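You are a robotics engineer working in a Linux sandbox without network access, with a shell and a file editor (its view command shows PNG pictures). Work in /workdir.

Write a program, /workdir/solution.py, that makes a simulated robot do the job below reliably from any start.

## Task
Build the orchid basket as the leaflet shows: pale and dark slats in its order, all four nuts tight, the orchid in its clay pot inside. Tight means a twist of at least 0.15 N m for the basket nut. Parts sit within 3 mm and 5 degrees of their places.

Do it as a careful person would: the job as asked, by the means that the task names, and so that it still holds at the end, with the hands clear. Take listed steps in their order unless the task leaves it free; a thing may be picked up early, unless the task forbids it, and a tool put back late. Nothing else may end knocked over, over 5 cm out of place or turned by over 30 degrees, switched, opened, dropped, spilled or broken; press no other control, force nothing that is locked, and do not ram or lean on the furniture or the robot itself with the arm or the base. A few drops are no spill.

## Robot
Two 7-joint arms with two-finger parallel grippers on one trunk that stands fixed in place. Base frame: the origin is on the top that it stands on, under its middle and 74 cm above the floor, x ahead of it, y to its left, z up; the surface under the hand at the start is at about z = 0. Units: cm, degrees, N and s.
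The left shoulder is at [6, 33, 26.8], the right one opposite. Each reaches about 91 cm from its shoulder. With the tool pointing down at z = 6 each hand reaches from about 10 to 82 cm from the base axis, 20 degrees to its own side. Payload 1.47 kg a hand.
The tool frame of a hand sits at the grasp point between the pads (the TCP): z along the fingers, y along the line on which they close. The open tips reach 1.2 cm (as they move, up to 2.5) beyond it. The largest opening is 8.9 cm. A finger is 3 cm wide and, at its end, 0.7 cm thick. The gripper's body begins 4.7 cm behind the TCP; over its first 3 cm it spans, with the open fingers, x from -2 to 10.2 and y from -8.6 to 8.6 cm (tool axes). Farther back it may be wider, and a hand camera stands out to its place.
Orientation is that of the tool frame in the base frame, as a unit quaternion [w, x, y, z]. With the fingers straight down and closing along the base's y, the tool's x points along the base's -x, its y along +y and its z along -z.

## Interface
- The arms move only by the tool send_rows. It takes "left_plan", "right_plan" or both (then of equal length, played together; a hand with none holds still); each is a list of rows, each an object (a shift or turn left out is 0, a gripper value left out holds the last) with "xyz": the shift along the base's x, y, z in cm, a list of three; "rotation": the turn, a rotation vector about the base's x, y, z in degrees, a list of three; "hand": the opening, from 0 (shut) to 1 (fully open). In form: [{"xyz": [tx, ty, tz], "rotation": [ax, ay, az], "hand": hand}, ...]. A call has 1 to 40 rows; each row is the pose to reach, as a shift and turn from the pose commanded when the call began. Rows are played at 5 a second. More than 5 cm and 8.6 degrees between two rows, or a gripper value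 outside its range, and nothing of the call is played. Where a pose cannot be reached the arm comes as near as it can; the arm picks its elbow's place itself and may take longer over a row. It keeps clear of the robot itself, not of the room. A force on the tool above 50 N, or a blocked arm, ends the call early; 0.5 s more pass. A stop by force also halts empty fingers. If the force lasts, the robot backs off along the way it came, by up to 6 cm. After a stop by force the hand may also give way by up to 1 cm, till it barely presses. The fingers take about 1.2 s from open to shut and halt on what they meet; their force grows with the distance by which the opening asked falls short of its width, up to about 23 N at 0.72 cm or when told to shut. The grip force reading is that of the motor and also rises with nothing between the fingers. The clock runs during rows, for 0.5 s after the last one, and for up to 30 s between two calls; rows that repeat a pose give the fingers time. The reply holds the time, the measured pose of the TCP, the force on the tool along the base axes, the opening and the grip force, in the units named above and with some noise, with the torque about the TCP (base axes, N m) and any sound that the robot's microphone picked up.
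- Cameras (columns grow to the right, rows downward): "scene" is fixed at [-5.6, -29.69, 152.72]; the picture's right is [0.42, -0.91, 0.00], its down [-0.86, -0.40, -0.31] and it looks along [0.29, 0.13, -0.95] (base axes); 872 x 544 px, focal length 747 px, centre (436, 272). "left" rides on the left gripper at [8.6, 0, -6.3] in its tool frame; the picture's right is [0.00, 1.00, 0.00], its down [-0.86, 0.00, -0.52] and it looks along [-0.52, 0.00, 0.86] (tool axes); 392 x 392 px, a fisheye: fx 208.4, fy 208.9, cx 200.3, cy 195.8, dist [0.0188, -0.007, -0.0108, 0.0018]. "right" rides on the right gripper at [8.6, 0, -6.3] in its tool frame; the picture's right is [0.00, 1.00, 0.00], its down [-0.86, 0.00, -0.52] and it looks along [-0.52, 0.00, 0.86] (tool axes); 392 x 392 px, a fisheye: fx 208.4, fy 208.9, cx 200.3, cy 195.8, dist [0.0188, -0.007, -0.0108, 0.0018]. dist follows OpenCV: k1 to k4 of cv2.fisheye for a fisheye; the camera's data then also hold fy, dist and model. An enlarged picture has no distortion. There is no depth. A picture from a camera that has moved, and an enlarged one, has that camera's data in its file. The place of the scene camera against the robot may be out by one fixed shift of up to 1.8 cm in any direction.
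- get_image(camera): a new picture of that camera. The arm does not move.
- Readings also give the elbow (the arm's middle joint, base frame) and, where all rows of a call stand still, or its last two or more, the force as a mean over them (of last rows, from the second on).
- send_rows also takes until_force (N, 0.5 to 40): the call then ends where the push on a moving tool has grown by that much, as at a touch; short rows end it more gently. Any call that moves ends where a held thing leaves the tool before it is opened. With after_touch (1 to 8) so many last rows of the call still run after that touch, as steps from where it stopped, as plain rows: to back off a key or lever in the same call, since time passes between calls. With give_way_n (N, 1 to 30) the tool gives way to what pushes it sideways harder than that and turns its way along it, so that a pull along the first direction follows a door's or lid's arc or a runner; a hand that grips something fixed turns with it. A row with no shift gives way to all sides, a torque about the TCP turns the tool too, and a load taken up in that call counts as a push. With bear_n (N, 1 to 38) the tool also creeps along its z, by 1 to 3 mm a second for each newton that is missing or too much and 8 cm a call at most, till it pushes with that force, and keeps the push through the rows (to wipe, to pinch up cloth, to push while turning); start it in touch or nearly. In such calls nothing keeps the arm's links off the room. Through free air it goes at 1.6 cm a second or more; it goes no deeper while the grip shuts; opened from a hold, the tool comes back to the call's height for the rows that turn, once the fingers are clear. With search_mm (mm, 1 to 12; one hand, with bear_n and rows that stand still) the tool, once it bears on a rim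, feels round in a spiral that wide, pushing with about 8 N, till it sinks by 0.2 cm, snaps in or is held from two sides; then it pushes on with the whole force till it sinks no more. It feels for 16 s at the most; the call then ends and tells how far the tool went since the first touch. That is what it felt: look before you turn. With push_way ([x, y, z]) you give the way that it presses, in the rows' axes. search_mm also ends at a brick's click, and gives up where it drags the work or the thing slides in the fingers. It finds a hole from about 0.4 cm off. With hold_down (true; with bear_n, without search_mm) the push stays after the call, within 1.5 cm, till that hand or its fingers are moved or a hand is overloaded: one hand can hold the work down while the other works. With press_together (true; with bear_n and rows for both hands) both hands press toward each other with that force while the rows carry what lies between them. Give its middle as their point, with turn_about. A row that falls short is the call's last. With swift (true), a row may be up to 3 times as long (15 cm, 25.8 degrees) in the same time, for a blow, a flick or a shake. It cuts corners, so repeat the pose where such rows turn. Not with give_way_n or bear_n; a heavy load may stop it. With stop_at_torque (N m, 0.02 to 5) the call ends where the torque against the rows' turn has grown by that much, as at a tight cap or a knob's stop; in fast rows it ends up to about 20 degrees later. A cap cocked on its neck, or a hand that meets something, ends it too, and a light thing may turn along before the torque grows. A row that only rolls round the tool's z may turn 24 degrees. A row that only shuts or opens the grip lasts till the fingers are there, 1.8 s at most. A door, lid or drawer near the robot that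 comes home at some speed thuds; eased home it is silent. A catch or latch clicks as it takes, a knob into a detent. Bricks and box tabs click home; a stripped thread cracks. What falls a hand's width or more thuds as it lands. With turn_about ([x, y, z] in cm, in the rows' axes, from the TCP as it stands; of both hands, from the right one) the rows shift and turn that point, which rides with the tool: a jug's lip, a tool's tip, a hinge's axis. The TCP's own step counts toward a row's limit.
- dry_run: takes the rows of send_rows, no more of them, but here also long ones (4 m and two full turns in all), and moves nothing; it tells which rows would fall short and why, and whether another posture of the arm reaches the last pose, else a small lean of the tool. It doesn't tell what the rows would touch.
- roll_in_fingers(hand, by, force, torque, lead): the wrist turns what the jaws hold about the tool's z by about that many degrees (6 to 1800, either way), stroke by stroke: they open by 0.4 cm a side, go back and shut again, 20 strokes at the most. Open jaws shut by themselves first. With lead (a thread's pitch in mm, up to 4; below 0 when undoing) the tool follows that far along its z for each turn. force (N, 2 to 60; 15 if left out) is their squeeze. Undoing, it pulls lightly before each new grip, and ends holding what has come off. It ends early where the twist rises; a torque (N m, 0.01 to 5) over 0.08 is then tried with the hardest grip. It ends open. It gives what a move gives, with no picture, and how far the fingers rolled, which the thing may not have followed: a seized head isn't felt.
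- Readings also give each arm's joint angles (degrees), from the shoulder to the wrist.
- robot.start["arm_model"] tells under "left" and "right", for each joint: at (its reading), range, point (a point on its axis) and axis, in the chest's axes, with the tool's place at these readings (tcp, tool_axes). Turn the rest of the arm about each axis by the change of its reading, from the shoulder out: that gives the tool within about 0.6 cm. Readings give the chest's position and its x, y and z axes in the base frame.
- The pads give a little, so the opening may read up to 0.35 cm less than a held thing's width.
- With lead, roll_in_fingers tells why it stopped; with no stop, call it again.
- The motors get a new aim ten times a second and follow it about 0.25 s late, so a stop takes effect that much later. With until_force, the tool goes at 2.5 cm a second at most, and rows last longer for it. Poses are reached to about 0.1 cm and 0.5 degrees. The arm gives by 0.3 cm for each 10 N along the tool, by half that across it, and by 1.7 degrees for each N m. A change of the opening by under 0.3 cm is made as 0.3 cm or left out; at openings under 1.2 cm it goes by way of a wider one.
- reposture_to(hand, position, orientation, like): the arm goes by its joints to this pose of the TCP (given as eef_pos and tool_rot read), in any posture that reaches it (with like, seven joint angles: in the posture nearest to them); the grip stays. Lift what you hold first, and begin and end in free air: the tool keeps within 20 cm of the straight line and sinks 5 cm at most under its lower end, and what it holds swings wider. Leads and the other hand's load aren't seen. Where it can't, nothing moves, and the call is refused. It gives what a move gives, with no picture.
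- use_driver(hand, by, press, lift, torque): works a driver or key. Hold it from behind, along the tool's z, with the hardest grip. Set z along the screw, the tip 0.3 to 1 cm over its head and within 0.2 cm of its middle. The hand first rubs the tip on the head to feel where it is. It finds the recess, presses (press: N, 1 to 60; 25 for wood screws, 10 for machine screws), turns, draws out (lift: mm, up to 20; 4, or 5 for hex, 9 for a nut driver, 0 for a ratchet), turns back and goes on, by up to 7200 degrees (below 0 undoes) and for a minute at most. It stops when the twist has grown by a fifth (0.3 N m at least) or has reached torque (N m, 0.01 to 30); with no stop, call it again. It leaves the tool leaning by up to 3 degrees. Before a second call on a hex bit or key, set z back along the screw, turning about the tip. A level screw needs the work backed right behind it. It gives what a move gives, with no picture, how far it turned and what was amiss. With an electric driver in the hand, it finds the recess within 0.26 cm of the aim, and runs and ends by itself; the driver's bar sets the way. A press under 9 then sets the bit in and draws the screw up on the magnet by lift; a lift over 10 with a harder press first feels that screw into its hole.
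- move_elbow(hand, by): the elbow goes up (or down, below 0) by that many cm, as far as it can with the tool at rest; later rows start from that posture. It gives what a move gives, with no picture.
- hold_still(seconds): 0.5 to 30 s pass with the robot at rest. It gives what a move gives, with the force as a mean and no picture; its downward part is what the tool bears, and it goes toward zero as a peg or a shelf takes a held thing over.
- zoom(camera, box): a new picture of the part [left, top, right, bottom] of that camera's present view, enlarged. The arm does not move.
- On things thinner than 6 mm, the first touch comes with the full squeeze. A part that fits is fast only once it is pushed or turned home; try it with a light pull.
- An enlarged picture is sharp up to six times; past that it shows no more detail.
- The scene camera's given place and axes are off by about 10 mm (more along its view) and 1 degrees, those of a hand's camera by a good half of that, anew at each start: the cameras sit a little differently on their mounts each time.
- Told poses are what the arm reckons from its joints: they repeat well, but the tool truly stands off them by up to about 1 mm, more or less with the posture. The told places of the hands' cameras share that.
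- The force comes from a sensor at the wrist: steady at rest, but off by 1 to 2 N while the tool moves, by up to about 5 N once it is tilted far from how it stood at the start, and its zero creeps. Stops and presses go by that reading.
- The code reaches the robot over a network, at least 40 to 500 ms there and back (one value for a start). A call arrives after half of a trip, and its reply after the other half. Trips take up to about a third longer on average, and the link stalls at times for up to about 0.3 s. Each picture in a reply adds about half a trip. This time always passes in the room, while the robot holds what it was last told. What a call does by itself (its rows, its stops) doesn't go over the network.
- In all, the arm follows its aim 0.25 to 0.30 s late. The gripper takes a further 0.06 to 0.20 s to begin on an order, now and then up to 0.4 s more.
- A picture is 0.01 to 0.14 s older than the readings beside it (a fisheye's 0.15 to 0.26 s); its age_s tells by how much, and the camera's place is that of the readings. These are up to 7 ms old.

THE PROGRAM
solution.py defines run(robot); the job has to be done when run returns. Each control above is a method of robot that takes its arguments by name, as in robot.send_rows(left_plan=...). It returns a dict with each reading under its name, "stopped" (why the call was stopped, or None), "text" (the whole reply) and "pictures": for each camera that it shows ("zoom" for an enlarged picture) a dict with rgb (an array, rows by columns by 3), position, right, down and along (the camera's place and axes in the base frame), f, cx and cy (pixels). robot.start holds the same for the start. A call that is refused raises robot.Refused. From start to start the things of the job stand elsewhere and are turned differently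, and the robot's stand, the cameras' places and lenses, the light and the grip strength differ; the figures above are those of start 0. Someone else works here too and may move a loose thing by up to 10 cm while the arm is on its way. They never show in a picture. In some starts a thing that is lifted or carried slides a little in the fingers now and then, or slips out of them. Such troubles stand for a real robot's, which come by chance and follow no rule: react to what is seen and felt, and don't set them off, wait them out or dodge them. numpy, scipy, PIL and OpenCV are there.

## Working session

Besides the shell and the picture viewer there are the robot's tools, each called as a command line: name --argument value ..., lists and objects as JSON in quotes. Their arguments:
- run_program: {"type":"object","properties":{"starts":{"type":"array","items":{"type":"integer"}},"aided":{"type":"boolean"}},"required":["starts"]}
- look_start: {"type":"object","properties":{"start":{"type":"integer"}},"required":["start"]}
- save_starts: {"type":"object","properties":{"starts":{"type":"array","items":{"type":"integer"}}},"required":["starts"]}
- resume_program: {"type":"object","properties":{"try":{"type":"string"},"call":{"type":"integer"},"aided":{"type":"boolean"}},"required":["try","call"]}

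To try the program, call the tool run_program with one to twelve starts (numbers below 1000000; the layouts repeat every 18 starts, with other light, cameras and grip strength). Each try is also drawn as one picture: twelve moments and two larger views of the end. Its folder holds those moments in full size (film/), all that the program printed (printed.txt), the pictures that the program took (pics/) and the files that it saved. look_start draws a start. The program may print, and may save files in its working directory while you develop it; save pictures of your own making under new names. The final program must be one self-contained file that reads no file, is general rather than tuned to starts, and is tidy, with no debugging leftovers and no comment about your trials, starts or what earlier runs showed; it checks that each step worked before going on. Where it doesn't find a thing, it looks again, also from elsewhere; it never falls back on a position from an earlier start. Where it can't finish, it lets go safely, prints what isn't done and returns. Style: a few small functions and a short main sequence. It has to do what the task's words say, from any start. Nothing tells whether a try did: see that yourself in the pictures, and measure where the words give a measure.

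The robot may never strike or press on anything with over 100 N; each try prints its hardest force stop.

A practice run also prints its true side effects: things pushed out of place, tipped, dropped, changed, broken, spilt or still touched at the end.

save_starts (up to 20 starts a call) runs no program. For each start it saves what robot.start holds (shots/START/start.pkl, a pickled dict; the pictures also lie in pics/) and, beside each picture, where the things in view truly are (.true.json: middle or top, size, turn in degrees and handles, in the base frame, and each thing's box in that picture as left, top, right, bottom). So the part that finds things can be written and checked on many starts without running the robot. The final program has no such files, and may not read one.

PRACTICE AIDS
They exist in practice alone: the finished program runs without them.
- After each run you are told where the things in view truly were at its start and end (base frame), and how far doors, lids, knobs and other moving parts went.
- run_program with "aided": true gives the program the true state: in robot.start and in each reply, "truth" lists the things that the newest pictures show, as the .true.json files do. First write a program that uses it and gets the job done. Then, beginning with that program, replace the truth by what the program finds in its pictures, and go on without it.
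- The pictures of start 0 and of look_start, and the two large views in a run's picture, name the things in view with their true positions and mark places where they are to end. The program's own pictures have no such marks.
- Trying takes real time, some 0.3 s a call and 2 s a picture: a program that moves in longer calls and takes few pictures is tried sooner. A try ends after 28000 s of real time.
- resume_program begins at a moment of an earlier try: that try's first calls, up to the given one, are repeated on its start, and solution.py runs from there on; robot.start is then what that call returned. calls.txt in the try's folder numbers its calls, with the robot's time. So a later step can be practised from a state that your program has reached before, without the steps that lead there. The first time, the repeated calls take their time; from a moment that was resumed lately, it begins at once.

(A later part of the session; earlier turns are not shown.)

```bash
cd /workdir; cat src/d_fit.py src/e_arm.py
```

```text
# ---------------------------------------------------------------- measuring things

def find_edges(view, points, outward, reach):
    """The first clear change of colour along each outward direction, and how strong it is."""
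    steps = np.linspace(-reach, reach, 41)
    profiles = view.sample(points[:, None] + outward[:, None] * steps[:, None])
    slope = np.linalg.norm(np.gradient(cv2.GaussianBlur(profiles, (9, 1), 1.6), axis=1), axis=2)
    inner = slope[:, 1:-1]
    peak = (inner >= slope[:, :-2]) & (inner > slope[:, 2:]) & (inner > 0.6 * inner.max(1, keepdims=True))
    rows, at = np.arange(len(points)), peak.argmax(1) + 1
    before, top, after = (slope[rows, at + k] for k in (-1, 0, 1))
    nudge = np.clip(0.5 * (before - after) / (before - 2 * top + after - 1e-6), -0.5, 0.5)
    shift = steps[at] + nudge * (steps[1] - steps[0])
    return points + outward * shift[:, None], top * peak.any(1)


def fit_outline(view, outline, start, spread, reaches):
    """Fits outline(values) -> (points, outward directions) to the picture's edges.

    Returns the values and the share of the outline that lies on an edge.
    """
    values = start = np.array(start, float)
    for reach in reaches:
        points, outward = outline(values)
        edges, strength = find_edges(view, points, outward, reach)
        seen = view.pixel(edges)
        normal = (view.pixel(edges + 0.01 * np.cross(UP, outward)) - seen)[:, ::-1] * [1, -1]
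        normal /= ((view.pixel(edges + outward * 0.01) - seen) * normal).sum(1, keepdims=True) / 0.01
        weight = np.minimum(strength / (np.median(strength) + 1e-6), 1)

        def misses(trial):
            return ((view.pixel(outline(trial)[0]) - seen) * normal).sum(1)

        values = least_squares(lambda trial: np.r_[misses(trial) * weight / (0.12 * reach), (trial - start) / spread],
                               values, loss="cauchy", x_scale=spread).x
    return values, np.mean((abs(misses(values)) < 0.07) & (weight > 0.3))


def fit_circle(view, middle, radius, reaches, hole=False):
    """The middle of a level circle, and the share of it that was seen."""
    spokes = heading(np.arange(0.0, 360, 12))

    def outline(values):
        return at_height(values, middle[2]) + values[2] * spokes, -spokes if hole else spokes

    values, share = fit_outline(view, outline, [*middle[:2], radius], [1, 1, 0.02], reaches)
    return at_height(values, middle[2]), share


def find_hole(view, near, radius, search):
    """The middle of a dark hole in a lighter level face, or None."""
    step = 0.05
    points = grid(near, search + 1, search + 1, step, near[2])
    light = cv2.GaussianBlur(view.sample(points)[..., 0], (0, 0), 0.25 * radius / step)
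    round_it = np.round(heading(np.arange(0.0, 360, 45))[:, :2] * (radius + 0.28) / step).astype(int)
    face = np.min([np.roll(light, shift, (0, 1)) for shift in round_it], axis=0)
    depth = (face - cv2.GaussianBlur(light, (0, 0), 0.3 * radius / step)) / (face + 20) * (gap(points, near) < search)
    if depth.max() < 0.12:
        return None
    middle, share = fit_circle(view, points[np.unravel_index(depth.argmax(), depth.shape)], radius, (0.25, 0.2), True)
    return middle if share > 0.35 else None


def slat_holes(view, slat, search=0.8):
    return [find_hole(view, slat.point(along, 0, slat.place[2] + SLAT_HEIGHT), SLAT_HOLE, search) for along in (-ROD_OFFSET, ROD_OFFSET)]


def measure_slat(view, slat):
    """From its holes, which seem too far apart where it lies on top of others."""
    for foot, slack in ((0.0, 0.3), (0.9, 1.0)):
        holes = slat_holes(view, replace(slat, place=at_height(slat.place, foot)), 0.5 + slack)
        if all(hole is not None for hole in holes) and abs(gap(*holes) - 2 * ROD_OFFSET) < slack:
            return replace(slat, place=at_height(sum(holes) / 2, foot), yaw=bearing(holes[1] - holes[0]))
    return None


def measure_nut(view, nut):
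    """The hole tells the place, and the height at which the rim is centred on it tells which way up the nut is."""
    hole = find_hole(view, nut.place + NUT_HEIGHT * UP, NUT_HOLE, 0.9)
    for kind, z in () if hole is None else (("nut", NUT_HEIGHT), ("nut on its head", NUT_HEIGHT - NUT_COLLAR)):
        middle, share = fit_circle(view, at_height(hole, z), NUT_RADIUS, (0.25, 0.2))
        note("   nut", kind, gap(middle, hole), share)
        if share > 0.55 and gap(middle, hole) < 0.12:
            return replace(nut, kind=kind, place=at_height(hole, 0))
    return None


def measure_pot(view, pot):
    middle, share = fit_circle(view, pot.place + POT_HEIGHT * UP, POT_RADIUS, (0.8, 0.5, 0.3, 0.2))
    note("   measure", middle, share)
    return replace(pot, place=middle - POT_HEIGHT * UP) if share > 0.45 else None


def measure_orchid(view, orchid):
    """From the light top of its cane and from its flowers."""
    step = 0.05
    points = grid(orchid.place, 2.5, 2.5, step, orchid.place[2] + CANE_TOP)
    shade = view.sample(points, colour_classes(view.rgb)["cane"])
    spot = cv2.GaussianBlur(shade, (0, 0), 0.2 / step) - cv2.GaussianBlur(shade, (0, 0), 0.6 / step)
    orchid = turn_to_flowers(view, replace(orchid, place=points[np.unravel_index(spot.argmax(), spot.shape)] - CANE_TOP * UP))
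    note("   cane", spot.max(), orchid)
    return orchid if min(spot.max(), orchid.score) > 0.1 else None


def as_it_lies(view, thing):
    """A pot or a nut as it was found or, if a picture from above says so, on its side."""
    if thing.kind == "nut" and measure_nut(view, thing):
        return thing
    classes = colour_classes(view.rgb)
    shade = classes["clay"] if thing.kind == "pot" else 1 - classes["table"]
    standing, lying = fit_silhouette(view, shade, [thing]), replace(thing, kind=f"{thing.kind} on its side")
    for turns in (18, 36, 72):
        lying = fit_silhouette(view, shade, lying.turned(turns))
    note("   lies", standing.score, lying.score, lying.place - thing.place, wrap(lying.yaw))
    return lying if lying.score > max(0.65, standing.score if thing.kind == "pot" else 0) else thing


def measure(view, thing):
    """Exactly where a part is, from a close picture; None if it doesn't show."""
    return {"nut": measure_nut, "pot": measure_pot, "orchid": measure_orchid}.get(thing.kind, measure_slat)(view, thing)


def find_rods(view, basket, capped, search):
    """The basket's place roughly, from the nearest pattern of bare metal tips and of nuts on the capped rods."""
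    step, classes, blobs = 0.1, colour_classes(view.rgb), []
    for name, z, size in (("steel", ROD_TOP - 0.5, 0.2), ("brass", STACK_TOP + NUT_HEIGHT - 0.2, 0.6)):
        metal = view.sample(grid(basket.place, search + 10, search + 10, step, z), classes[name])
        blobs.append(np.clip(cv2.GaussianBlur(metal, (0, 0), size / step) - cv2.GaussianBlur(metal, (0, 0), 3 * size / step), 0, 0.6))
    places, best = grid(basket.place, search, search, step, 0), replace(basket, score=-1)
    away = 0.005 * gap(places, basket.place)
    for turn in np.arange(-25.0, 25.1, 1):
        frame = Thing("", np.zeros(2), basket.yaw + turn)
        score = -0.002 * abs(turn) - away
        for corner in CORNERS:
            i, j = np.round((frame.point(*corner, 0)[:2] + 10) / step).astype(int)
            score += blobs[corner in capped][i:i + len(places), j:j + len(places)] / len(CORNERS)
        if score.max() > best.score:
            best = Thing("basket", places[np.unravel_index(score.argmax(), score.shape)], frame.yaw, score.max())
    return best


def rod_outline(view, rod, capped):
    """Points on the outline of a rod's tip, or of the nut on it, and the direction from which each is sought."""
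    if capped:
        spokes = heading(np.arange(0.0, 360, 18))
        return at_height(rod, STACK_TOP + NUT_HEIGHT) + NUT_RADIUS * spokes, spokes
    face = heading(bearing(rod - view.eye) + np.arange(0.0, 360, 30))
    sides = heading(bearing(rod - view.eye) + np.repeat([-90.0, 90.0], 4))
    flank = np.tile(np.linspace(STACK_TOP + 0.1, ROD_TOP - 0.7, 4), 2)[:, None] * UP
    return rod + np.r_[ROD_FACE * face + ROD_TOP * UP, ROD_RADIUS * sides + flank], np.r_[face, -sides]


def fit_rods(view, basket, corners, capped):
    """The basket's place from the outlines of these rods' tips; its score is the share that was seen."""

    def outline(values):
        frame = Thing("basket", values[:2], values[2])
        parts = [rod_outline(view, frame.point(*corner, 0), corner in capped) for corner in corners]
        return [np.concatenate(column) for column in zip(*parts)]

    values, share = fit_outline(view, outline, [*basket.place[:2], basket.yaw], [1, 1, 2], (0.3, 0.2, 0.15))
    return Thing("basket", at_height(values, 0), values[2], share)


def along_grain(view, basket):
    """The bare floor, turned so that its heading follows the grain of its wood."""
    shade = np.log(view.sample(grid(basket.place, 7, 7, 0.1, FLOOR_TOP, basket.yaw)).sum(2) + 20)
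    shade = cv2.GaussianBlur(shade, (0, 0), 2)
    along, across = (np.abs(np.median(np.diff(shade, axis=axis), axis=1 - axis)).mean() for axis in (0, 1))
    note("grain", along * 1000, across * 1000, basket.yaw)
    return replace(basket, yaw=basket.yaw + (90 if along > across else 0))


def top_edges(kind):
    """Points on the edges of a slat's or a nut's top, in its own frame, and the outward direction at each."""
    along, across, spokes = heading(0.0), heading(90.0), heading(np.arange(0.0, 360, 24))
    if kind == "nut":
        return np.r_[NUT_RADIUS * spokes, NUT_HOLE * spokes] + NUT_HEIGHT * UP, np.r_[spokes, -spokes]
    side, end = np.linspace(-7.5, 7.5, 21)[:, None] * along, np.linspace(-0.7, 0.7, 5)[:, None] * across
    parts = [(sign * ROD_OFFSET * along + SLAT_HOLE * spokes, -spokes) for sign in (1, -1)]
    parts += [(side + sign * SLAT_WIDTH / 2 * across, [sign * across] * len(side)) for sign in (1, -1)]
    parts += [(end + sign * SLAT_LENGTH / 2 * along, [sign * along] * len(end)) for sign in (1, -1)]
    points, outward = (np.concatenate(column) for column in zip(*parts))
    return points + SLAT_HEIGHT * UP, outward


def find_hold(view, hand, hold, kind):
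    """Roughly how a part sits in the fingers, where it may have slid or tipped."""
    points, outward = top_edges(kind)
    log = cv2.GaussianBlur(np.log(view.rgb + 20), (0, 0), 0.8)
    slopes = np.dstack([np.linalg.norm(np.gradient(log, axis=axis), axis=2) for axis in (0, 1)])
    slopes /= slopes + 0.05
    slides = np.array(list(product(np.arange(-2.5, 2.51, 0.1), [0], np.arange(-0.8, 0.81, 0.1))))
    trials = []
    for tip in np.arange(-15.0, 15.1, 1):
        seen = view.sample(carried(hand, replace(hold, lean=hold.lean + tip), points - slides[:, None]), slopes)
        match = (seen * abs(outward[:, :2])).sum(2).mean(1) - 0.03 * abs(slides[:, 2]) - 0.002 * abs(tip)
        trials.append((match.max(), tip, match.argmax()))
    _, tip, slide = max(trials)
    return Pose(hold.place + slides[slide], hold.yaw, hold.lean + tip)


def fit_hold(view, hand, hold, kind, turns):
    """Exactly how a part sits in the fingers, and the share of its outline that was seen.

    turns tells by how many degrees the yaw and the lean of the given hold may be out.
    """
    points, outward = top_edges(kind)
    inside = (abs(view.pixel(carried(hand, hold, points)) / len(view.rgb) - 0.5) < 0.46).all(1)
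    points, outward = points[inside], outward[inside]

    def outline(values):
        on, beside = carried(hand, Pose(values[:3], *values[3:]), np.array([points, points + outward]))
        return on, beside - on

    values, share = fit_outline(view, outline, [*hold.place, hold.yaw, hold.lean], [0.3, 0.3, 0.3, *turns], (0.2, 0.15, 0.15))
    return Pose(values[:3], *values[3:]), share


def measure_hold(view, hand, hold, kind):
    """The best fit of a held part, from where it should be and from where it seems to have slid."""
    guesses = [hold] + [find_hold(view, hand, replace(hold, place=hold.place + [0, aside, 0]), kind) for aside in (-0.15, 0, 0.15)]
    fits = [fit_hold(view, hand, guess, kind, (0.01 if kind == "nut" else 1, 2)) for guess in guesses]
    return max(fits, key=lambda fit: fit[1])


def fit_mount(views):
    """How a hand camera really sits, from the slats' holes as seen from several poses."""
    marks, sightings = [], []
    for number, view in enumerate(views):
        plan = Plan(view, 22.0)
        for slat in plan.slats("pale") + plan.slats("dark"):
            for hole in slat_holes(view, slat):
                if hole is None or gap(hole, view.eye) > 1.3 * view.eye[2]:
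                    continue
                known = [k for k, mark in enumerate(marks) if gap(mark, hole) < 2.0]
                marks += [] if known else [hole]
                sightings.append((number, known[0] if known else len(marks) - 1, *view.pixel(hole)))
    if len(sightings) - len(marks) < 10:
        return None
    sightings = np.array(sightings)
    numbers, which = sightings[:, :2].T.astype(int)

    def misses(values):
        places = np.c_[values[6:].reshape(-1, 2), np.full(len(marks), SLAT_HEIGHT)]
        pixels = np.array([View(view.picture, values[:6]).pixel(places) for view in views])
        return np.r_[(pixels[numbers, which] - sightings[:, 2:]).ravel() / 0.4, values[:6]]

    start = np.r_[np.zeros(6), np.array(marks)[:, :2].ravel()]
    fit = least_squares(misses, least_squares(misses, start, loss="soft_l1").x, loss="cauchy")
    note("mount", fit.x[:6], len(sightings), len(marks), np.median(abs(fit.fun)) * 0.4)
    return fit.x[:6] if np.median(abs(fit.fun)) < 1.2 else None



# ---------------------------------------------------------------- arms

def finger_reach(opening):
    """How far the fingertips stand out beyond the TCP."""
    return np.sqrt(30.25 - (opening / 2 - 0.9) ** 2) - 3


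def clearance(pose, opening, obstacles):
    """The least distance from the hand, and the way it comes in by, to any of these points."""
    tip, half = finger_reach(opening), opening / 2
    back, front, side, end = np.array([
        (-1.5, 1.5, half + 0.75, tip), (-1.5, 1.5, half + 1.35, tip - 1.4), (-1.5, 1.5, half + 2.0, tip - 3.3),
        (-1.5, 1.5, half + 3.4, tip - 4.6), (-0.9, 0.9, 5.7 + 0.34 * opening, tip - 6.0),
        (-3.0, 3.0, 5.3, -4.5), (-3.9, 3.9, 5.3, -8.0), (-5.8, 11.0, 2.5, -8.5), (7.0, 11.0, 2.5, -6.0),
    ]).T[..., None]
    x, y, z = ((obstacles[gap(obstacles, pose.place) < 26 + abs(pose.lean) / 7] - pose.place) @ pose.turn.as_matrix()).T
    return np.max([back - x, x - front, abs(y) - side, z - end], axis=0).min(initial=9.0)


class Arm:
    def __init__(self, robot, side, readings):
        self.robot, self.side, self.readings = robot, side, readings
        self.model = {name: np.array(value) for name, value in robot.start["arm_model"][side].items()}
        self.outward = 1 if side == "left" else -1
        self.shoulder = self.model["point"][0] + robot.start["chest position"]
        self.mount = np.zeros(6)
        self.wall = self.shoulder[1] + 8 if side == "left" else np.inf  # the y that the arm stays short of

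    def read(self, name):
        return np.array(self.readings[f"{self.side}_{name}"])

    def call(self, control, **arguments):
        reply = getattr(self.robot, control)(**arguments)
        self.readings.update(reply)
        return reply

    @property
    def turn(self):
        return Rotation.from_quat(np.roll(self.read("tool_rot"), -1))

    @property
    def pose(self):
        yaw = bearing(self.turn.apply([0, 1, 0])) + 90
        return Pose(self.read("eef_pos"), yaw, (pointing_down(yaw).inv() * self.turn).as_rotvec(degrees=True)[1])

    @property
    def width(self):
        return float(self.read("grip_width"))

    def holds(self, kind):
        return abs(self.width - GRASPS[kind].width) < 0.4 and self.read("grasp_force") > 1.5

    def twist(self, pose):
        """How far the wrist is turned from having the camera on the far side of the hand."""
        return wrap(pose.yaw - bearing(pose.place - self.shoulder))

    def strain(self, pose):
        """How awkward a pose is for the arm; infinite where it is out of reach or too near the wall."""
        flange, twist = pose.place - 24.7 * pose.way - self.shoulder, abs(self.twist(pose))
        offset = np.cross(pose.way, np.cross(at_height(flange, 0), pose.way))
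        wrist = flange - 7.6 * offset / np.linalg.norm(offset)
        stretch, radius = np.linalg.norm(wrist), np.hypot(*flange[:2])
        folded = ramp(stretch, 15.3, 10.0)  # this close in, the elbow swings out sideways
        if folded >= 1 or stretch > 63.5 or twist > 170 or min(gap(pose.place, self.shoulder), radius) < 13 + twist / 30:
            return np.inf
        if self.shoulder[1] + (35 if folded else max(wrist[1], flange[1] - 2) + 8) > self.wall or self.shoulder[2] + wrist[2] < 11:
            return np.inf
        return abs(radius - 40) / 20 + (twist / 110) ** 2 + 10 * folded + max(twist - 145, 0) * 2

    def links(self, angles):
        """The joints' points and axes, the TCP and the tool's axes at these joint angles."""
        changes = Rotation.from_rotvec(self.model["axis"] * (angles - self.model["at"])[:, None], degrees=True).as_matrix()
        turn, shift, points, axes = np.eye(3), self.shoulder - self.model["point"][0], [], []
        for point, axis, change in zip(self.model["point"], self.model["axis"], changes):
            points.append(turn @ point + shift)
            axes.append(turn @ axis)
            turn = turn @ change
            shift = points[-1] - turn @ point
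        return points, axes, turn @ self.model["tcp"] + shift, turn @ self.model["tool_axes"].T

    def overhang(self, angles, then=()):
        """How far the elbow stands out past the wall's limit, here or on straight moves on to these poses."""
        points, axes, tcp, tool = self.links(angles)
        elbows = [points[3][1] + max(8 * axes[3][1], 0)]
        for pose, steps_left in product(then, range(8, 0, -1)):
            miss = np.r_[pose.place - tcp, (pose.turn * Rotation.from_matrix(tool).inv()).as_rotvec()]
            jacobian = np.c_[np.cross(axes, tcp - points), axes].T
            angles = angles + np.degrees(np.linalg.pinv(jacobian) @ miss) / steps_left
            points, axes, tcp, tool = self.links(angles)
            elbows.append(points[3][1] + max(8 * axes[3][1], 0))
        return max(elbows) + 5 - self.wall

    def posture(self, pose, then=()):
        """Joint angles for a pose, with the elbow as high as the wall allows there and on the moves that follow."""
        goal, azimuth = pose.turn.as_matrix(), bearing(pose.place - self.shoulder)
        plain = [-0.7 * self.outward * azimuth, -15, 0, 130, 0, 70, self.outward * self.twist(pose)]

        def misses(angles, margin):
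            _, _, tcp, tool = self.links(angles)
            return np.r_[tcp - pose.place, 30 * (tool - goal).ravel(), 0.003 * angles[2], 0.3 * max(self.overhang(angles) + margin, 0)]

        trials = []
        for margin in range(0, 12, 2):
            angles = least_squares(misses, plain, xtol=1e-4, args=(margin,)).x
            trials.append((self.overhang(angles, then) + 0.2 * margin, angles))
            if self.overhang(angles, then) < 1:
                return angles
        return min(trials, key=lambda trial: trial[0])[1]

    def is_at(self, pose, within):
        return np.linalg.norm(self.pose.place - pose.place) < within and (self.turn * pose.turn.inv()).magnitude() < 0.1 * within

    def reposture(self, pose, then):
        try:
            reply = self.call("reposture_to", hand=self.side, position=pose.place.tolist(),
                              orientation=np.roll(pose.turn.as_quat(), 1).tolist(), like=self.posture(pose, then).tolist())
        except self.robot.Refused as e:
            note("REFUSED", self.side, pose.place, pose.yaw, pose.lean, str(e)[:200])
            return False
        return not reply["stopped"]

    def swing(self, goal, *then):
        """A move above everything, round the shoulder, into a posture that suits the straight moves to come. True on arrival."""
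        self.rise(min(goal.place[2], TRAVEL))
        if self.is_at(goal, 0.5) and self.overhang(self.read("joint angles"), then) < 1.5:
            return True
        if abs(goal.lean) > STEEP:
            return self.swing(replace(goal, lean=0.0), goal, *then) and self.move(goal, rest=2) and self.is_at(goal, 1.0)
        if abs(self.pose.lean) > STEEP:
            self.move(replace(self.pose, lean=0.0))
        start, end = (np.array([gap(pose.place, self.shoulder), bearing(pose.place - self.shoulder),
                                pose.place[2], self.twist(pose), pose.lean]) for pose in (self.pose, goal))
        wrist = self.outward * self.read("joint angles")[6]
        start[3] = wrist + wrap(start[3] - wrist)
        shares = np.linspace(0, 1, int(max(abs(end - start)[:2] / (20, 50))) + 2)
        astray = abs(self.posture(self.pose) - self.read("joint angles"))[2] > 10 and not self.is_at(goal, 0.5)
        for share in shares[0 if astray else 1:]:
            radius, azimuth, z, twist, lean = start + (end - start) * share
            leg = Pose(at_height(self.shoulder + radius * heading(azimuth), z), azimuth + twist, lean)
            if not self.reposture(leg, then if share == 1 else ()):
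                return False
        return self.is_at(goal, 0.5)

    def play(self, rows, **options):
        """Plays rows with this hand. False if something stopped them."""
        return not self.call("send_rows", **{f"{self.side}_plan": rows}, **options)["stopped"]

    def move(self, goal, step=4.0, rest=0, **options):
        """A straight move, with rows at rest after it. False if something stopped it."""
        here, turn = self.pose.place, (goal.turn * self.turn.inv()).as_rotvec(degrees=True)
        count = min(int(max(np.linalg.norm(goal.place - here) / step, np.linalg.norm(turn) / 7)) + 1, 40 - rest)
        rows = [{"xyz": ((goal.place - here) * share).tolist(), "rotation": (turn * share).tolist()}
                for share in np.minimum(np.arange(1, count + rest + 1) / count, 1)]
        return self.play(rows, **options)

    def rise(self, z):
        """Draws the hand back along its fingers to height z."""
        for _ in range(3):
            if self.pose.place[2] < z - 1:
                self.move(self.pose.drawn_to(z), 3.0)

    def feel(self, goal, rest=0, step=0.5, force=4.0):
        """A slow straight move that ends at a touch. True on arrival."""
        return self.move(goal, step, rest, until_force=force) and self.is_at(goal, 0.5)

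    def land(self, goal):
        """Comes down round a part, the last bit gently: a finger's shoulder may come to rest on its neighbour."""
        if self.feel(goal.drawn_to(goal.place[2] + 0.9)):
            self.feel(goal, step=0.2)
        return self.is_at(goal, 0.5)

    def settle(self, goal):
        """A short move that is corrected until the readings agree."""
        for _ in range(4):
            if not self.move(goal, 1.0, rest=2):
                return False
            if gap(self.pose.place, goal.place) < 0.06 and abs(wrap(self.pose.yaw - goal.yaw)) < 0.35:
                break
        return self.is_at(goal, 0.3)

    def grip(self, opening):
        if abs(opening - self.width) > 0.2:
            self.play([{"hand": opening / FULL_OPENING}])

    def roll(self, angle):
        """Screws what is between the fingers on or off. Returns the angle rolled and why it stopped, if it did."""
        reply = self.call("roll_in_fingers", hand=self.side, by=angle, lead=float(np.sign(angle)) * NUT_PITCH_MM, torque=NUT_TWIST)
        return reply["fingers rolled"], reply["stopped"]

    def look(self):
        return View(self.call("get_image", camera=self.side)["pictures"][self.side], self.mount)

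    def zoom(self, view, points):
        """An enlarged picture of points that lie in a view just taken."""
        pixels = view.pixel(points).reshape(-1, 2)
        half = np.clip(np.ptp(pixels, axis=0).max() / 2, 30, 150)
        middle = np.clip((pixels.max(0) + pixels.min(0)) / 2, half, len(view.rgb) - half)
        box = [*(middle - half).tolist(), *(middle + half).tolist()]
        return View(self.call("zoom", camera=self.side, box=box)["pictures"]["zoom"], self.mount)
```

```bash
cd /workdir; cat src/f_table.py src/g_job.py
```

```text
# ---------------------------------------------------------------- what lies where

def slat_places(layer):
    """Where the two slats of a layer go, in the basket's frame."""
    yaw, foot = 90 * (layer % 2), FLOOR_TOP + layer * SLAT_HEIGHT
    return [Thing(LAYERS[layer], ROD_OFFSET * heading(yaw + side) + foot * UP, yaw, 0.0) for side in (-90, 90)]


def surface(thing):
    """Points on the top of a part, with some room round the tall ones."""
    if thing.kind in LAYERS:
        return grid(thing.place, SLAT_LENGTH / 2, SLAT_WIDTH / 2, 0.98, thing.place[2] + SLAT_HEIGHT, thing.yaw).reshape(-1, 3)
    if thing.kind == "orchid":
        spike = grid(thing.point(4.2, 0, 0), 5, 2, 1.0, STAND_TOP + ORCHID_TOP + 0.5, thing.yaw).reshape(-1, 3)
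        leaves = grid(thing.place, 7, 2, 1.0, STAND_TOP + 17, thing.yaw).reshape(-1, 3)
        return np.r_[spike, leaves, circle(thing.place, STAND_RADIUS, 6.0)]
    return thing.place + (round_body(thing).reshape(-1, 3) - thing.place) * 1.1


class Table:
    """What has been seen on the table so far."""

    def __init__(self, arms):
        self.arms = arms
        self.things, self.leaflet, self.missed = [], [], []
        self.basket, self.laid, self.capped = None, [], []
        self.lacking = None  # a kind of slat for which fainter sightings count too
        self.sides = [min(arm.shoulder[1] for arm in arms) - 9, max(arm.shoulder[1] for arm in arms) + 9]

    def parts(self, part):
        return [thing for thing in self.things if thing.part == part]

    def forget(self, thing):
        self.things = [old for old in self.things if not thing.is_same(old)]

    def follow_basket(self, plan):
        """Finds the bare floor by its outline, and the growing basket by its rods."""
        for found in [find_rods(plan.view, self.basket, self.capped, 11.0)] if self.laid else plan.floors():
            if self.basket is None:
                self.basket = found
            elif found.score > (0.25 if self.laid else min(self.basket.score, 0.75)) and plan.covers(found) and gap(found.place, self.basket.place) > 1.0:
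                note("   basket follows", found.place, found.yaw, found.score)
                self.basket = replace(found, yaw=self.basket.yaw + wrap(found.yaw - self.basket.yaw, 90))

    def take_in(self, view):
        """Brings the map up to date with a picture taken with an empty hand, and returns the parts that it shows."""
        plan = Plan(view)
        span = [*plan.table_span(), *self.sides]
        self.sides = [min(span), max(span)]
        self.arms[0].wall = self.sides[1] - 1
        self.leaflet += [edge for edge in plan.leaflet_edge() if all(gap(edge, known) > 0.9 for known in self.leaflet)]
        self.follow_basket(plan)
        if self.basket is not None:
            plan.hidden = [self.basket.box(FLOOR_HALF + 0.5, FLOOR_TOP + (len(self.laid) + 1) // 2 * SLAT_HEIGHT)]
        found = [slat for kind in ("pale", "dark") for slat in plan.slats(kind, 0.5 if kind == self.lacking else 0.62)]
        found += plan.nuts() + plan.pots() + plan.orchids()
        found = [thing for thing in found if self.basket is None or max(map(abs, self.basket.local(thing.place))) > FLOOR_HALF]
        self.things = [old for old in self.things if old.part in ("pot", "orchid") or not plan.covers(old)]
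        for new in found:
            if plan.covers(new) or all(new.score > old.score for old in self.things if new.is_same(old)):
                self.forget(new)
                self.things.append(new)
        return found

    def obstacles(self, without=()):
        """Points that a hand has to keep clear of."""
        parts = [surface(thing) for thing in self.things if not any(other.is_same(thing) for other in without)]
        for z in (2.0, 12.0, 22.0, 32.0):
            parts += [circle(post, 6.5, z) for post in (*(arm.shoulder for arm in self.arms), (2 - z / 8, 0))]
            parts += [grid((40, y), 40, 0, 1.5, z)[:, 0] for y in (self.sides[0] - 3, self.sides[1] + 2)]
        for edge, back in product(self.leaflet, np.arange(0.0, 18, 1.5)):
            parts.append(grid(edge + [back, 0, 0], 0, 1.5, 1.5, 1.25 * back + 1)[0])
        if self.basket is not None and self.basket not in without:
            parts.append(grid(self.basket.place, FLOOR_HALF, FLOOR_HALF, 1.0, FLOOR_TOP, self.basket.yaw).reshape(-1, 3))
            parts += [surface(self.basket.locate(slat)) + 0.2 * UP for slat in self.laid[-4:]]
            parts += [circle(self.basket.point(*corner, 0), 1.0, ROD_TOP + 1) for corner in CORNERS]
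            parts.append(circle(self.basket.place, POT_RADIUS + 0.5, FLOOR_TOP + POT_HEIGHT + 0.5))
        return np.concatenate(parts)

    def urgency(self, thing):
        """From 0 to 1: how much the finished stack would be in the way of a hand that picks this thing up."""
        stack = np.concatenate([surface(self.basket.locate(slat)) for layer in (5, 6) for slat in slat_places(layer)])
        grasp = GRASPS[thing.kind]
        return ramp(max(clearance(turned.hand(Pose(grasp.height * UP, 0.0)), grasp.opening, stack) for turned in thing.turned()), 1.0, -1.5)

    def off_posts(self, thing):
        """A part, moved as far from the arms' posts as it has to be to rise past them."""
        for arm in self.arms:
            nearest = min(surface(thing), key=lambda point: gap(point, arm.shoulder))
            away = max(9 - gap(nearest, arm.shoulder), 0) * heading(bearing(nearest - arm.shoulder))
            thing = replace(thing, place=thing.place + away)
        return thing

    def rest_pose(self, arm):
        """Where an arm waits: turned outward as far as the table's side allows, with its elbow out of the way."""
        aside = np.clip((arm.outward * (self.sides[arm.outward > 0] - arm.shoulder[1]) - 12) / 36, -0.1, 0.85)
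        azimuth = arm.outward * np.degrees(np.arcsin(aside))
        return Pose(at_height(arm.shoulder + (20 + 19 * aside) * heading(azimuth), 34), azimuth)

    def effort(self, arm, pose, kind, obstacles):
        """How awkward it is for an arm to come down to this pose; infinite if it can't."""
        grasp = GRASPS[kind]
        other = next(other for other in self.arms if other is not arm)
        top, steep = pose.drawn_to(grasp.travel), abs(pose.lean) > STEEP
        hand = np.array([pose.place, top.place, top.place + 10 * heading(pose.yaw), top.place - 24.7 * steep * pose.way])
        apart = min((gap(hand, body) + [0, 0, 4, 0]).min() for body in (other.shoulder, self.rest_pose(other).place))
        strain = max(arm.strain(pose), arm.strain(top), arm.strain(replace(top, lean=0.0)) if steep else 0)
        if apart < 20 or strain == np.inf:
            return np.inf
        heights = np.arange(pose.place[2], grasp.travel, 3.0) if steep else pose.place[2:]
        room = min(clearance(pose.at(z), grasp.opening, obstacles) for z in heights)
        if room < 0.1:
            return np.inf
        misses = sum(1 + 5 * (abs(wrap(pose.yaw - old.yaw)) + abs(pose.lean - old.lean) < 10)
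                     for user, old in self.missed if user is arm and gap(old.place, pose.place) < 4)
        return strain + misses + 3 * ramp(room, 1.2, 0) + 14 * ramp(apart, 26, 20)


# ---------------------------------------------------------------- fetching parts

@dataclass
class Errand:
    """Which arm takes which part and how; goal is its place in the basket's frame, or None if it has to be passed on."""
    cost: float
    arm: Arm = None
    thing: Thing = None
    hold: Pose = None
    goal: Thing = None

    @property
    def held(self):
        return self.arm.holds(self.thing.kind)

    @property
    def grasp(self):
        return GRASPS[self.thing.kind]

    @property
    def pose(self):
        return self.thing.hand(self.hold)


def righted(hold, kind):
    """The hold and the kind with which a part is set down: a toppled one is tipped up on the way."""
    if kind not in RIGHTING:
        return hold, kind
    kind, turn, height = RIGHTING[kind]
    lean = hold.lean + turn * heading(hold.yaw)[0]
    return Pose(height * UP - 2 * np.sin(np.radians(lean)) * heading(hold.yaw), hold.yaw, lean), kind


def holds_for(kind):
    grasp = GRASPS[kind]
    for offset, lean, yaw in product(grasp.offsets, grasp.leans, (0, 180) if grasp.turns == 1 else (0,)):
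        tilt = np.sin(np.radians(lean))
        hold = Pose(np.array([offset, 0, grasp.height + 1.2 * abs(tilt)]) - 2 * tilt * heading(yaw), yaw, lean)
        if -46 < righted(hold, kind)[0].lean < 81:
            yield hold


def is_fit_to_use(hold, kind, margin=0.0):
    """Whether a part can go into the basket as it is held."""
    return kind not in RIGHTING and margin - 4.0 < hold.place[0] < 2.7 - margin and abs(hold.lean) < (5 if kind == "nut" else 19)


class Hands:
    """Both arms, of which one works at a time."""

    def __init__(self, robot):
        readings = dict(robot.start)
        self.arms = [Arm(robot, side, readings) for side in ("left", "right")]
        self.table = Table(self.arms)
        self.errand = None
        for arm in self.arms:
            if arm.side in robot.start["pictures"]:
                self.table.take_in(View(robot.start["pictures"][arm.side], arm.mount))

    def use(self, arm):
        for other in self.arms:
            if other is not arm and not other.is_at(self.table.rest_pose(other), 3):
                other.swing(self.table.rest_pose(other))
        return arm

    def survey(self, round_number=0):
        """Looks over the whole table; each round does so from other places."""
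        shift, yaw = (0, 7, -5)[round_number % 3], (0, 25, -25)[round_number % 3]
        for arm in self.arms:
            self.use(arm)
            rows, y = [30 + shift, 49 + shift / 2], shift - 12.0
            while y + 8 < (limit := arm.outward * self.table.sides[arm.outward > 0] - 16):
                y = min(y + 21, limit)
                for x in rows:
                    pose = Pose(np.array([x, arm.outward * y, 35]), yaw)
                    if arm.strain(pose) < np.inf and arm.swing(pose):
                        self.table.take_in(arm.look())
                rows.reverse()

    def calibrate(self, arm):
        """Finds how an arm's camera sits by looking at the slats from five poses."""
        slats = np.array([thing.place for thing in self.table.things if thing.kind in LAYERS]).reshape(-1, 3)
        obstacles, sites = self.table.obstacles(), []
        for site in grid((36, arm.shoulder[1]), 15, 33, 3, 0).reshape(-1, 3):
            azimuth = bearing(site - arm.shoulder)
            poses = [Pose(at_height(site, z), azimuth + twist)
                     for twist, z in ((-90, 17), (0, 26), (0, 16), (0, 9), (90, 17))]
            sites.append((ramp(gap(slats, site), 20, 8).sum(), poses))
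        tries = 0
        self.use(arm).grip(SLAT_GRASP.opening)
        for _, poses in sorted(sites, key=lambda site: -site[0]):
            if tries < 3 and all(self.table.effort(arm, pose, "pale", obstacles) < 2.0 for pose in poses):
                views, tries = [], tries + 1
                for pose in poses:
                    if (arm.is_at(pose.at(arm.pose.place[2]), 1) or arm.swing(pose.at(TRAVEL), pose.at(9))) and arm.feel(pose, rest=2):
                        views.append(arm.look())
                mount = fit_mount(views)
                if mount is not None:
                    arm.mount = mount
                    return
        raise Failed(f"the {arm.side} camera could not be calibrated")

    def delivery(self, arm, hold, kind, goals, obstacles):
        """The least effort with which a part in this hold gets to one of the goals, and that goal."""
        if not is_fit_to_use(hold, kind, 0.6):
            return np.inf, None
        efforts = [self.table.effort(arm, self.table.basket.locate(goal).hand(hold), kind, obstacles) + goal.score for goal in goals]
        return min(efforts) + 0.4 * abs(hold.lean), goals[np.argmin(efforts)]

    def plan(self, things, goals):
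        """The easiest way to take one of these things, or None; parts that lie in the basket's way go first."""
        best, around = Errand(np.inf), self.table.obstacles([self.table.basket, *things])
        nearby = {thing: self.table.obstacles([thing]) for thing in things}
        delay = {thing: 20 * (1 - self.table.urgency(thing)) for thing in things}
        ways = [(*self.delivery(arm, hold, kind, goals, around), arm, hold, kind)
                for kind in sorted({thing.kind for thing in goals + things}) for arm, hold in product(self.arms, holds_for(kind))]
        relay = min(way[0] for way in ways) + (np.inf if goals[0].kind == "orchid" else 10)
        for (effort, goal, arm, hold, kind), thing in product(ways, things):
            cost = min(effort, relay) + 0.35 * abs(hold.place[0]) + 0.15 * abs(hold.lean) + delay[thing]
            for turned in thing.turned() if thing.kind == kind and cost < best.cost else []:
                total = cost + self.table.effort(arm, turned.hand(hold), kind, nearby[thing])
                if total < best.cost:
                    best = Errand(total, arm, turned, hold, goal if effort < relay else None)
        return best if best.arm else None

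    def look_over(self, errand):
        """Looks at a part from above. Returns what is there of its sort, as it lies."""
        arm, meant = self.use(errand.arm), errand.thing
        over = Pose(at_height(meant.place, errand.grasp.travel), errand.pose.yaw)
        is_round = meant.part in ("pot", "nut")
        arm.swing(over if is_round and arm.strain(over) < np.inf else errand.pose.drawn_to(errand.grasp.travel))
        view = arm.look()
        self.table.forget(meant)
        seen = [thing for thing in self.table.take_in(view) if thing.part == meant.part and gap(thing.place, meant.place) < 3.5]
        return [as_it_lies(arm.zoom(view, thing.box(1.5 * errand.grasp.width, 0)), thing) for thing in seen] if is_round else seen

    def hover(self, errand):
        arm, pose = self.use(errand.arm), errand.pose
        lifted = pose.moved(errand.grasp.lift * UP)
        arm.grip(errand.grasp.opening)
        arrived = arm.swing(pose.drawn_to(TRAVEL), pose, lifted, lifted.drawn_to(errand.grasp.travel))
        return arrived and arm.feel(pose.drawn_to(pose.place[2] + HOVER), rest=2)

    def tip_over(self, errand):
        """A slat that shows no holes stands on its edge: one finger tips it over, toward the side with more room."""
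        arm, obstacles = errand.arm, self.table.obstacles([errand.thing])
        start = errand.pose.at(errand.pose.place[2] + 0.75)
        ends = [replace(start, place=start.place + 3.0 * heading(start.yaw + side) + 1.1 * UP) for side in (-90, 90)]
        end = max(ends, key=lambda end: clearance(end.at(errand.pose.place[2]), errand.grasp.opening, obstacles))
        if arm.feel(start):
            arm.feel(end, step=0.3)
        note("   tipped over", arm.pose.place - end.place)

    def approach(self, errand, goals):
        """Hovers over a part and measures it. Returns the errand for the part as it really lies, or None."""
        seen = self.look_over(errand)
        while seen and (planned := self.plan(seen, goals)):
            errand, seen = planned, []
            if self.hover(errand):
                thing = errand.thing if errand.thing.kind in RIGHTING else measure(errand.arm.look(), errand.thing)
                if thing and thing.kind == errand.thing.kind:
                    return replace(errand, thing=thing)
                note("   measured", thing)
                if thing:
                    seen = [thing]
                elif errand.thing.kind in LAYERS:
                    self.tip_over(errand)
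        note("   no plan" if seen else "   not taken", errand.thing)
        self.table.missed.append((errand.arm, errand.pose))
        return None

    def drag_clear(self, thing):
        """Slides a slat or a nut that no hand gets round to where there is more room, with the shut fingers on its top."""
        obstacles = self.table.obstacles([thing])
        nearest = cKDTree(obstacles[:, :2])
        shift = max(3.5 * heading(np.arange(0.0, 360, 30)), key=lambda shift: np.sqrt(nearest.query((surface(thing) + shift)[:, :2])[0]).mean())
        ways = [(arm, turned.hand(hold)) for arm, turned, hold in product(self.arms, thing.turned(12), holds_for("drag"))]
        efforts = [sum(self.table.effort(arm, pose.moved(by), "drag", obstacles) for by in (0, shift)) + 0.15 * abs(pose.lean) for arm, pose in ways]
        arm, pose = ways[np.argmin(efforts)]
        note("   drag", thing, shift, arm.side, pose, min(efforts))
        if min(efforts) < np.inf:
            self.use(arm).grip(0.0)
            if arm.swing(pose.drawn_to(TRAVEL), pose) and arm.feel(pose) and not arm.feel(pose.moved(-1.2 * UP), step=0.2):
                arm.move(arm.pose.moved(shift), 0.3, bear_n=5)
            arm.rise(TRAVEL)
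            self.table.take_in(arm.look())

    def lift(self, errand):
        arm, start = errand.arm, errand.pose
        self.errand = errand
        self.table.forget(errand.thing)
        errand.thing = self.table.off_posts(errand.thing)
        if gap(errand.pose.place, start.place) > 0.1:
            arm.move(errand.pose.moved(2 * UP), 1.0)
        arm.move(errand.pose.moved(errand.grasp.lift * UP), 2.0)

    def pick(self, errand):
        """Lifts the part over which the hand hovers. True if it is in the hand."""
        arm, pose, grasp = errand.arm, errand.pose, errand.grasp
        landed = arm.settle(pose.drawn_to(pose.place[2] + HOVER - 1)) and arm.land(pose)
        if landed:
            arm.grip(grasp.squeeze)
            if errand.held:
                self.lift(errand)
            else:
                note("   not gripped", arm.width)
                arm.grip(grasp.opening)
        arm.rise(grasp.travel)
        note("   pick", errand.thing.kind, arm.side, pose.place, "yaw", wrap(pose.yaw), "tw", arm.twist(pose), "hold", errand.hold.place[0], errand.hold.lean, "cost", errand.cost, "w", arm.width, errand.goal is not None, "" if errand.held else "LOST")
        if not errand.held:
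            self.table.missed.append((arm, pose))
            unmoved = any(gap(thing.place, errand.thing.place) < 1.0 for thing in self.table.take_in(arm.look()))
            if unmoved and not landed and errand.thing.part in FLAT:
                self.drag_clear(errand.thing)
        return errand.held

    def put_down(self, errand, spot):
        """Lowers the held part until it stands at the spot or, if the arm doesn't get there, right below the hand."""
        arm, pose = errand.arm, spot.hand(errand.hold)
        note("   put down", spot.kind, spot.place, spot.yaw, errand.hold.lean)
        if not arm.swing(pose.at(errand.grasp.travel), pose, pose.drawn_to(errand.grasp.travel)):
            pose = arm.pose.at(pose.place[2])
        for z, force in ((7.0, 4.0), (-0.3, 4.0), (-0.3, 7.0)):
            if errand.held and arm.pose.place[2] > pose.place[2] + z + 0.8:
                arm.feel(pose.at(pose.place[2] + z), force=force)
        note("   at", arm.pose.place - pose.place, errand.held)
        if errand.held:
            arm.grip(errand.grasp.opening)
            self.table.things.append(spot)
        arm.rise(errand.grasp.travel)

    def free_spots(self, errand, goals):
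        """Clear spots on the table from which a held part can be taken on toward a goal, the best first."""
        arm, kind = errand.arm, errand.thing.kind
        obstacles = self.table.obstacles()
        nearest = cKDTree(obstacles[:, :2])
        places = grid((38, np.mean(self.table.sides)), 18, 44, 2, 0).reshape(-1, 3)
        spots = [Thing(kind, place, yaw) for place in places for yaw in ((0, 45, 90, 135) if kind in LAYERS else (0,))]
        room = [min(nearest.query(surface(spot)[:, :2])[0].min(), 6) for spot in spots]
        for number in np.argsort([gap(spot.place, self.table.basket.place) / 30 - free for spot, free in zip(spots, room)]):
            if room[number] > 2:
                turns = spots[number].turned(2 if kind in LAYERS else 12)
                efforts = {spot: self.table.effort(arm, spot.hand(errand.hold), kind, obstacles) for spot in turns}
                spot = min(efforts, key=efforts.get)
                onward = efforts[spot] < 4 and self.plan([spot], goals)
                if onward and (onward.goal or abs(errand.hold.lean) > STEEP):
                    yield spot

    def set_aside(self, errand, goals):
        """Sets a part down where it can be taken up again; a toppled one is righted on the way."""
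        hold, kind = righted(errand.hold, errand.thing.kind)
        errand = replace(errand, hold=hold, thing=replace(errand.thing, kind=kind))
        for spot in islice(self.free_spots(errand, goals), 4):
            if errand.arm.swing(spot.hand(hold).at(errand.grasp.travel)):
                self.put_down(errand, spot)
                return
            note("   spot not reached", spot, errand.arm.pose)
            self.table.missed.append((errand.arm, spot.hand(hold)))
        raise Failed(f"there is no free spot to set the {errand.thing.part} part down")

    def fetch(self, goals):
        """Picks up a part for one of these places; where that is needed, it is first righted or passed on over the table."""
        part, surveys, self.table.lacking = goals[0].kind, 0, None
        for attempt in range(16):
            errand = self.plan(self.table.parts(part), goals)
            if errand is None or attempt == 8:
                surveys += 1
                if surveys > 3:
                    break
                note("   survey", self.table.parts(part))
                self.table.lacking = part
                self.survey(surveys)
                stuck = self.table.parts(part)
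                if stuck and part in FLAT and self.plan(stuck, goals) is None:
                    self.drag_clear(stuck[surveys % len(stuck)])
            elif (errand := self.approach(errand, goals)) and self.pick(errand):
                if errand.goal:
                    return errand
                self.set_aside(errand, goals)
        raise Failed(f"no {part} part could be picked up")

    def locate_basket(self, arm, pose, aside=0.0):
        """Measures the basket from above its middle, with the hand turned and as high as in pose."""
        table = self.table
        for back, shift in ((4.5, 0), (4.5, 1.5), (1.5, -1.5), (4.5, 0), (7.5, 3.0)):
            arm.swing(replace(pose, place=Thing("", table.basket.place, pose.yaw).point(-back, aside + shift, pose.place[2])))
            view = arm.look()
            rough = find_rods(view, table.basket, table.capped, 11.0)
            note("   basket", rough.place[:2], rough.yaw, rough.score)
            if rough.score > 0.15:
                in_place, table.basket = gap(rough.place, table.basket.place) < 2.5, rough
                exact = fit_rods(arm.zoom(view, rough.box(ROD_OFFSET + 2, ROD_TOP)[1::2]), rough, CORNERS, table.capped)
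                note("   basket", exact.place[:2], exact.yaw, exact.score)
                if in_place and exact.score > 0.5:
                    table.basket = exact
                    return view
        raise Failed("the basket's rods are not to be seen")

    def pose_for(self, errand, foot=None, aside=0.0):
        """The hand's pose with its part at the goal; or over it, with the part's foot at some height."""
        goal = self.table.basket.locate(errand.goal)
        return replace(goal, place=goal.point(0, aside, foot or goal.place[2])).hand(errand.hold)

    def aim(self, errand, hole, aside):
        """Hovers by the goal and measures the held part and the rod for its hole in one picture. True if both showed."""
        arm, kind = errand.arm, errand.thing.kind
        self.locate_basket(arm, self.pose_for(errand).at(TRAVEL))
        hover = self.pose_for(errand, ROD_TOP + (2.5 if kind == "nut" else 1.7), aside)
        if not (errand.held and arm.swing(hover.at(TRAVEL)) and arm.feel(hover, rest=2)):
            return False
        view = arm.look()
        hold, whole = measure_hold(view, arm.pose, errand.hold, kind)
        corner = errand.goal.point(hole, 0, 0)[:2]
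        round_hole = carried(arm.pose, hold, Thing(kind, np.array([hole + 0.2, 0])).box(1.9, SLAT_HEIGHT))
        close = arm.zoom(view, np.r_[round_hole, circle(self.table.basket.point(*corner, 0), 0.9, ROD_TOP - 0.7)])
        first = hold
        hold, near = fit_hold(close, arm.pose, hold, kind, (0.01, 2 if kind == "nut" else 0.01))
        basket = fit_rods(close, self.table.basket, [corner], [])
        note("   aim", first.place, whole, hold.place, hold.yaw, hold.lean, near, "rod", (basket.point(*corner, 0) - self.table.basket.point(*corner, 0))[:2], basket.score)
        seen = min(whole, near) > 0.6
        if seen:
            errand.hold = hold
        if basket.score > 0.5:
            self.table.basket = basket
        return seen and is_fit_to_use(hold, kind)

    def let_go(self):
        if self.errand is not None and self.errand.held:
            self.put_down(self.errand, self.errand.thing)
        self.use(None)
```

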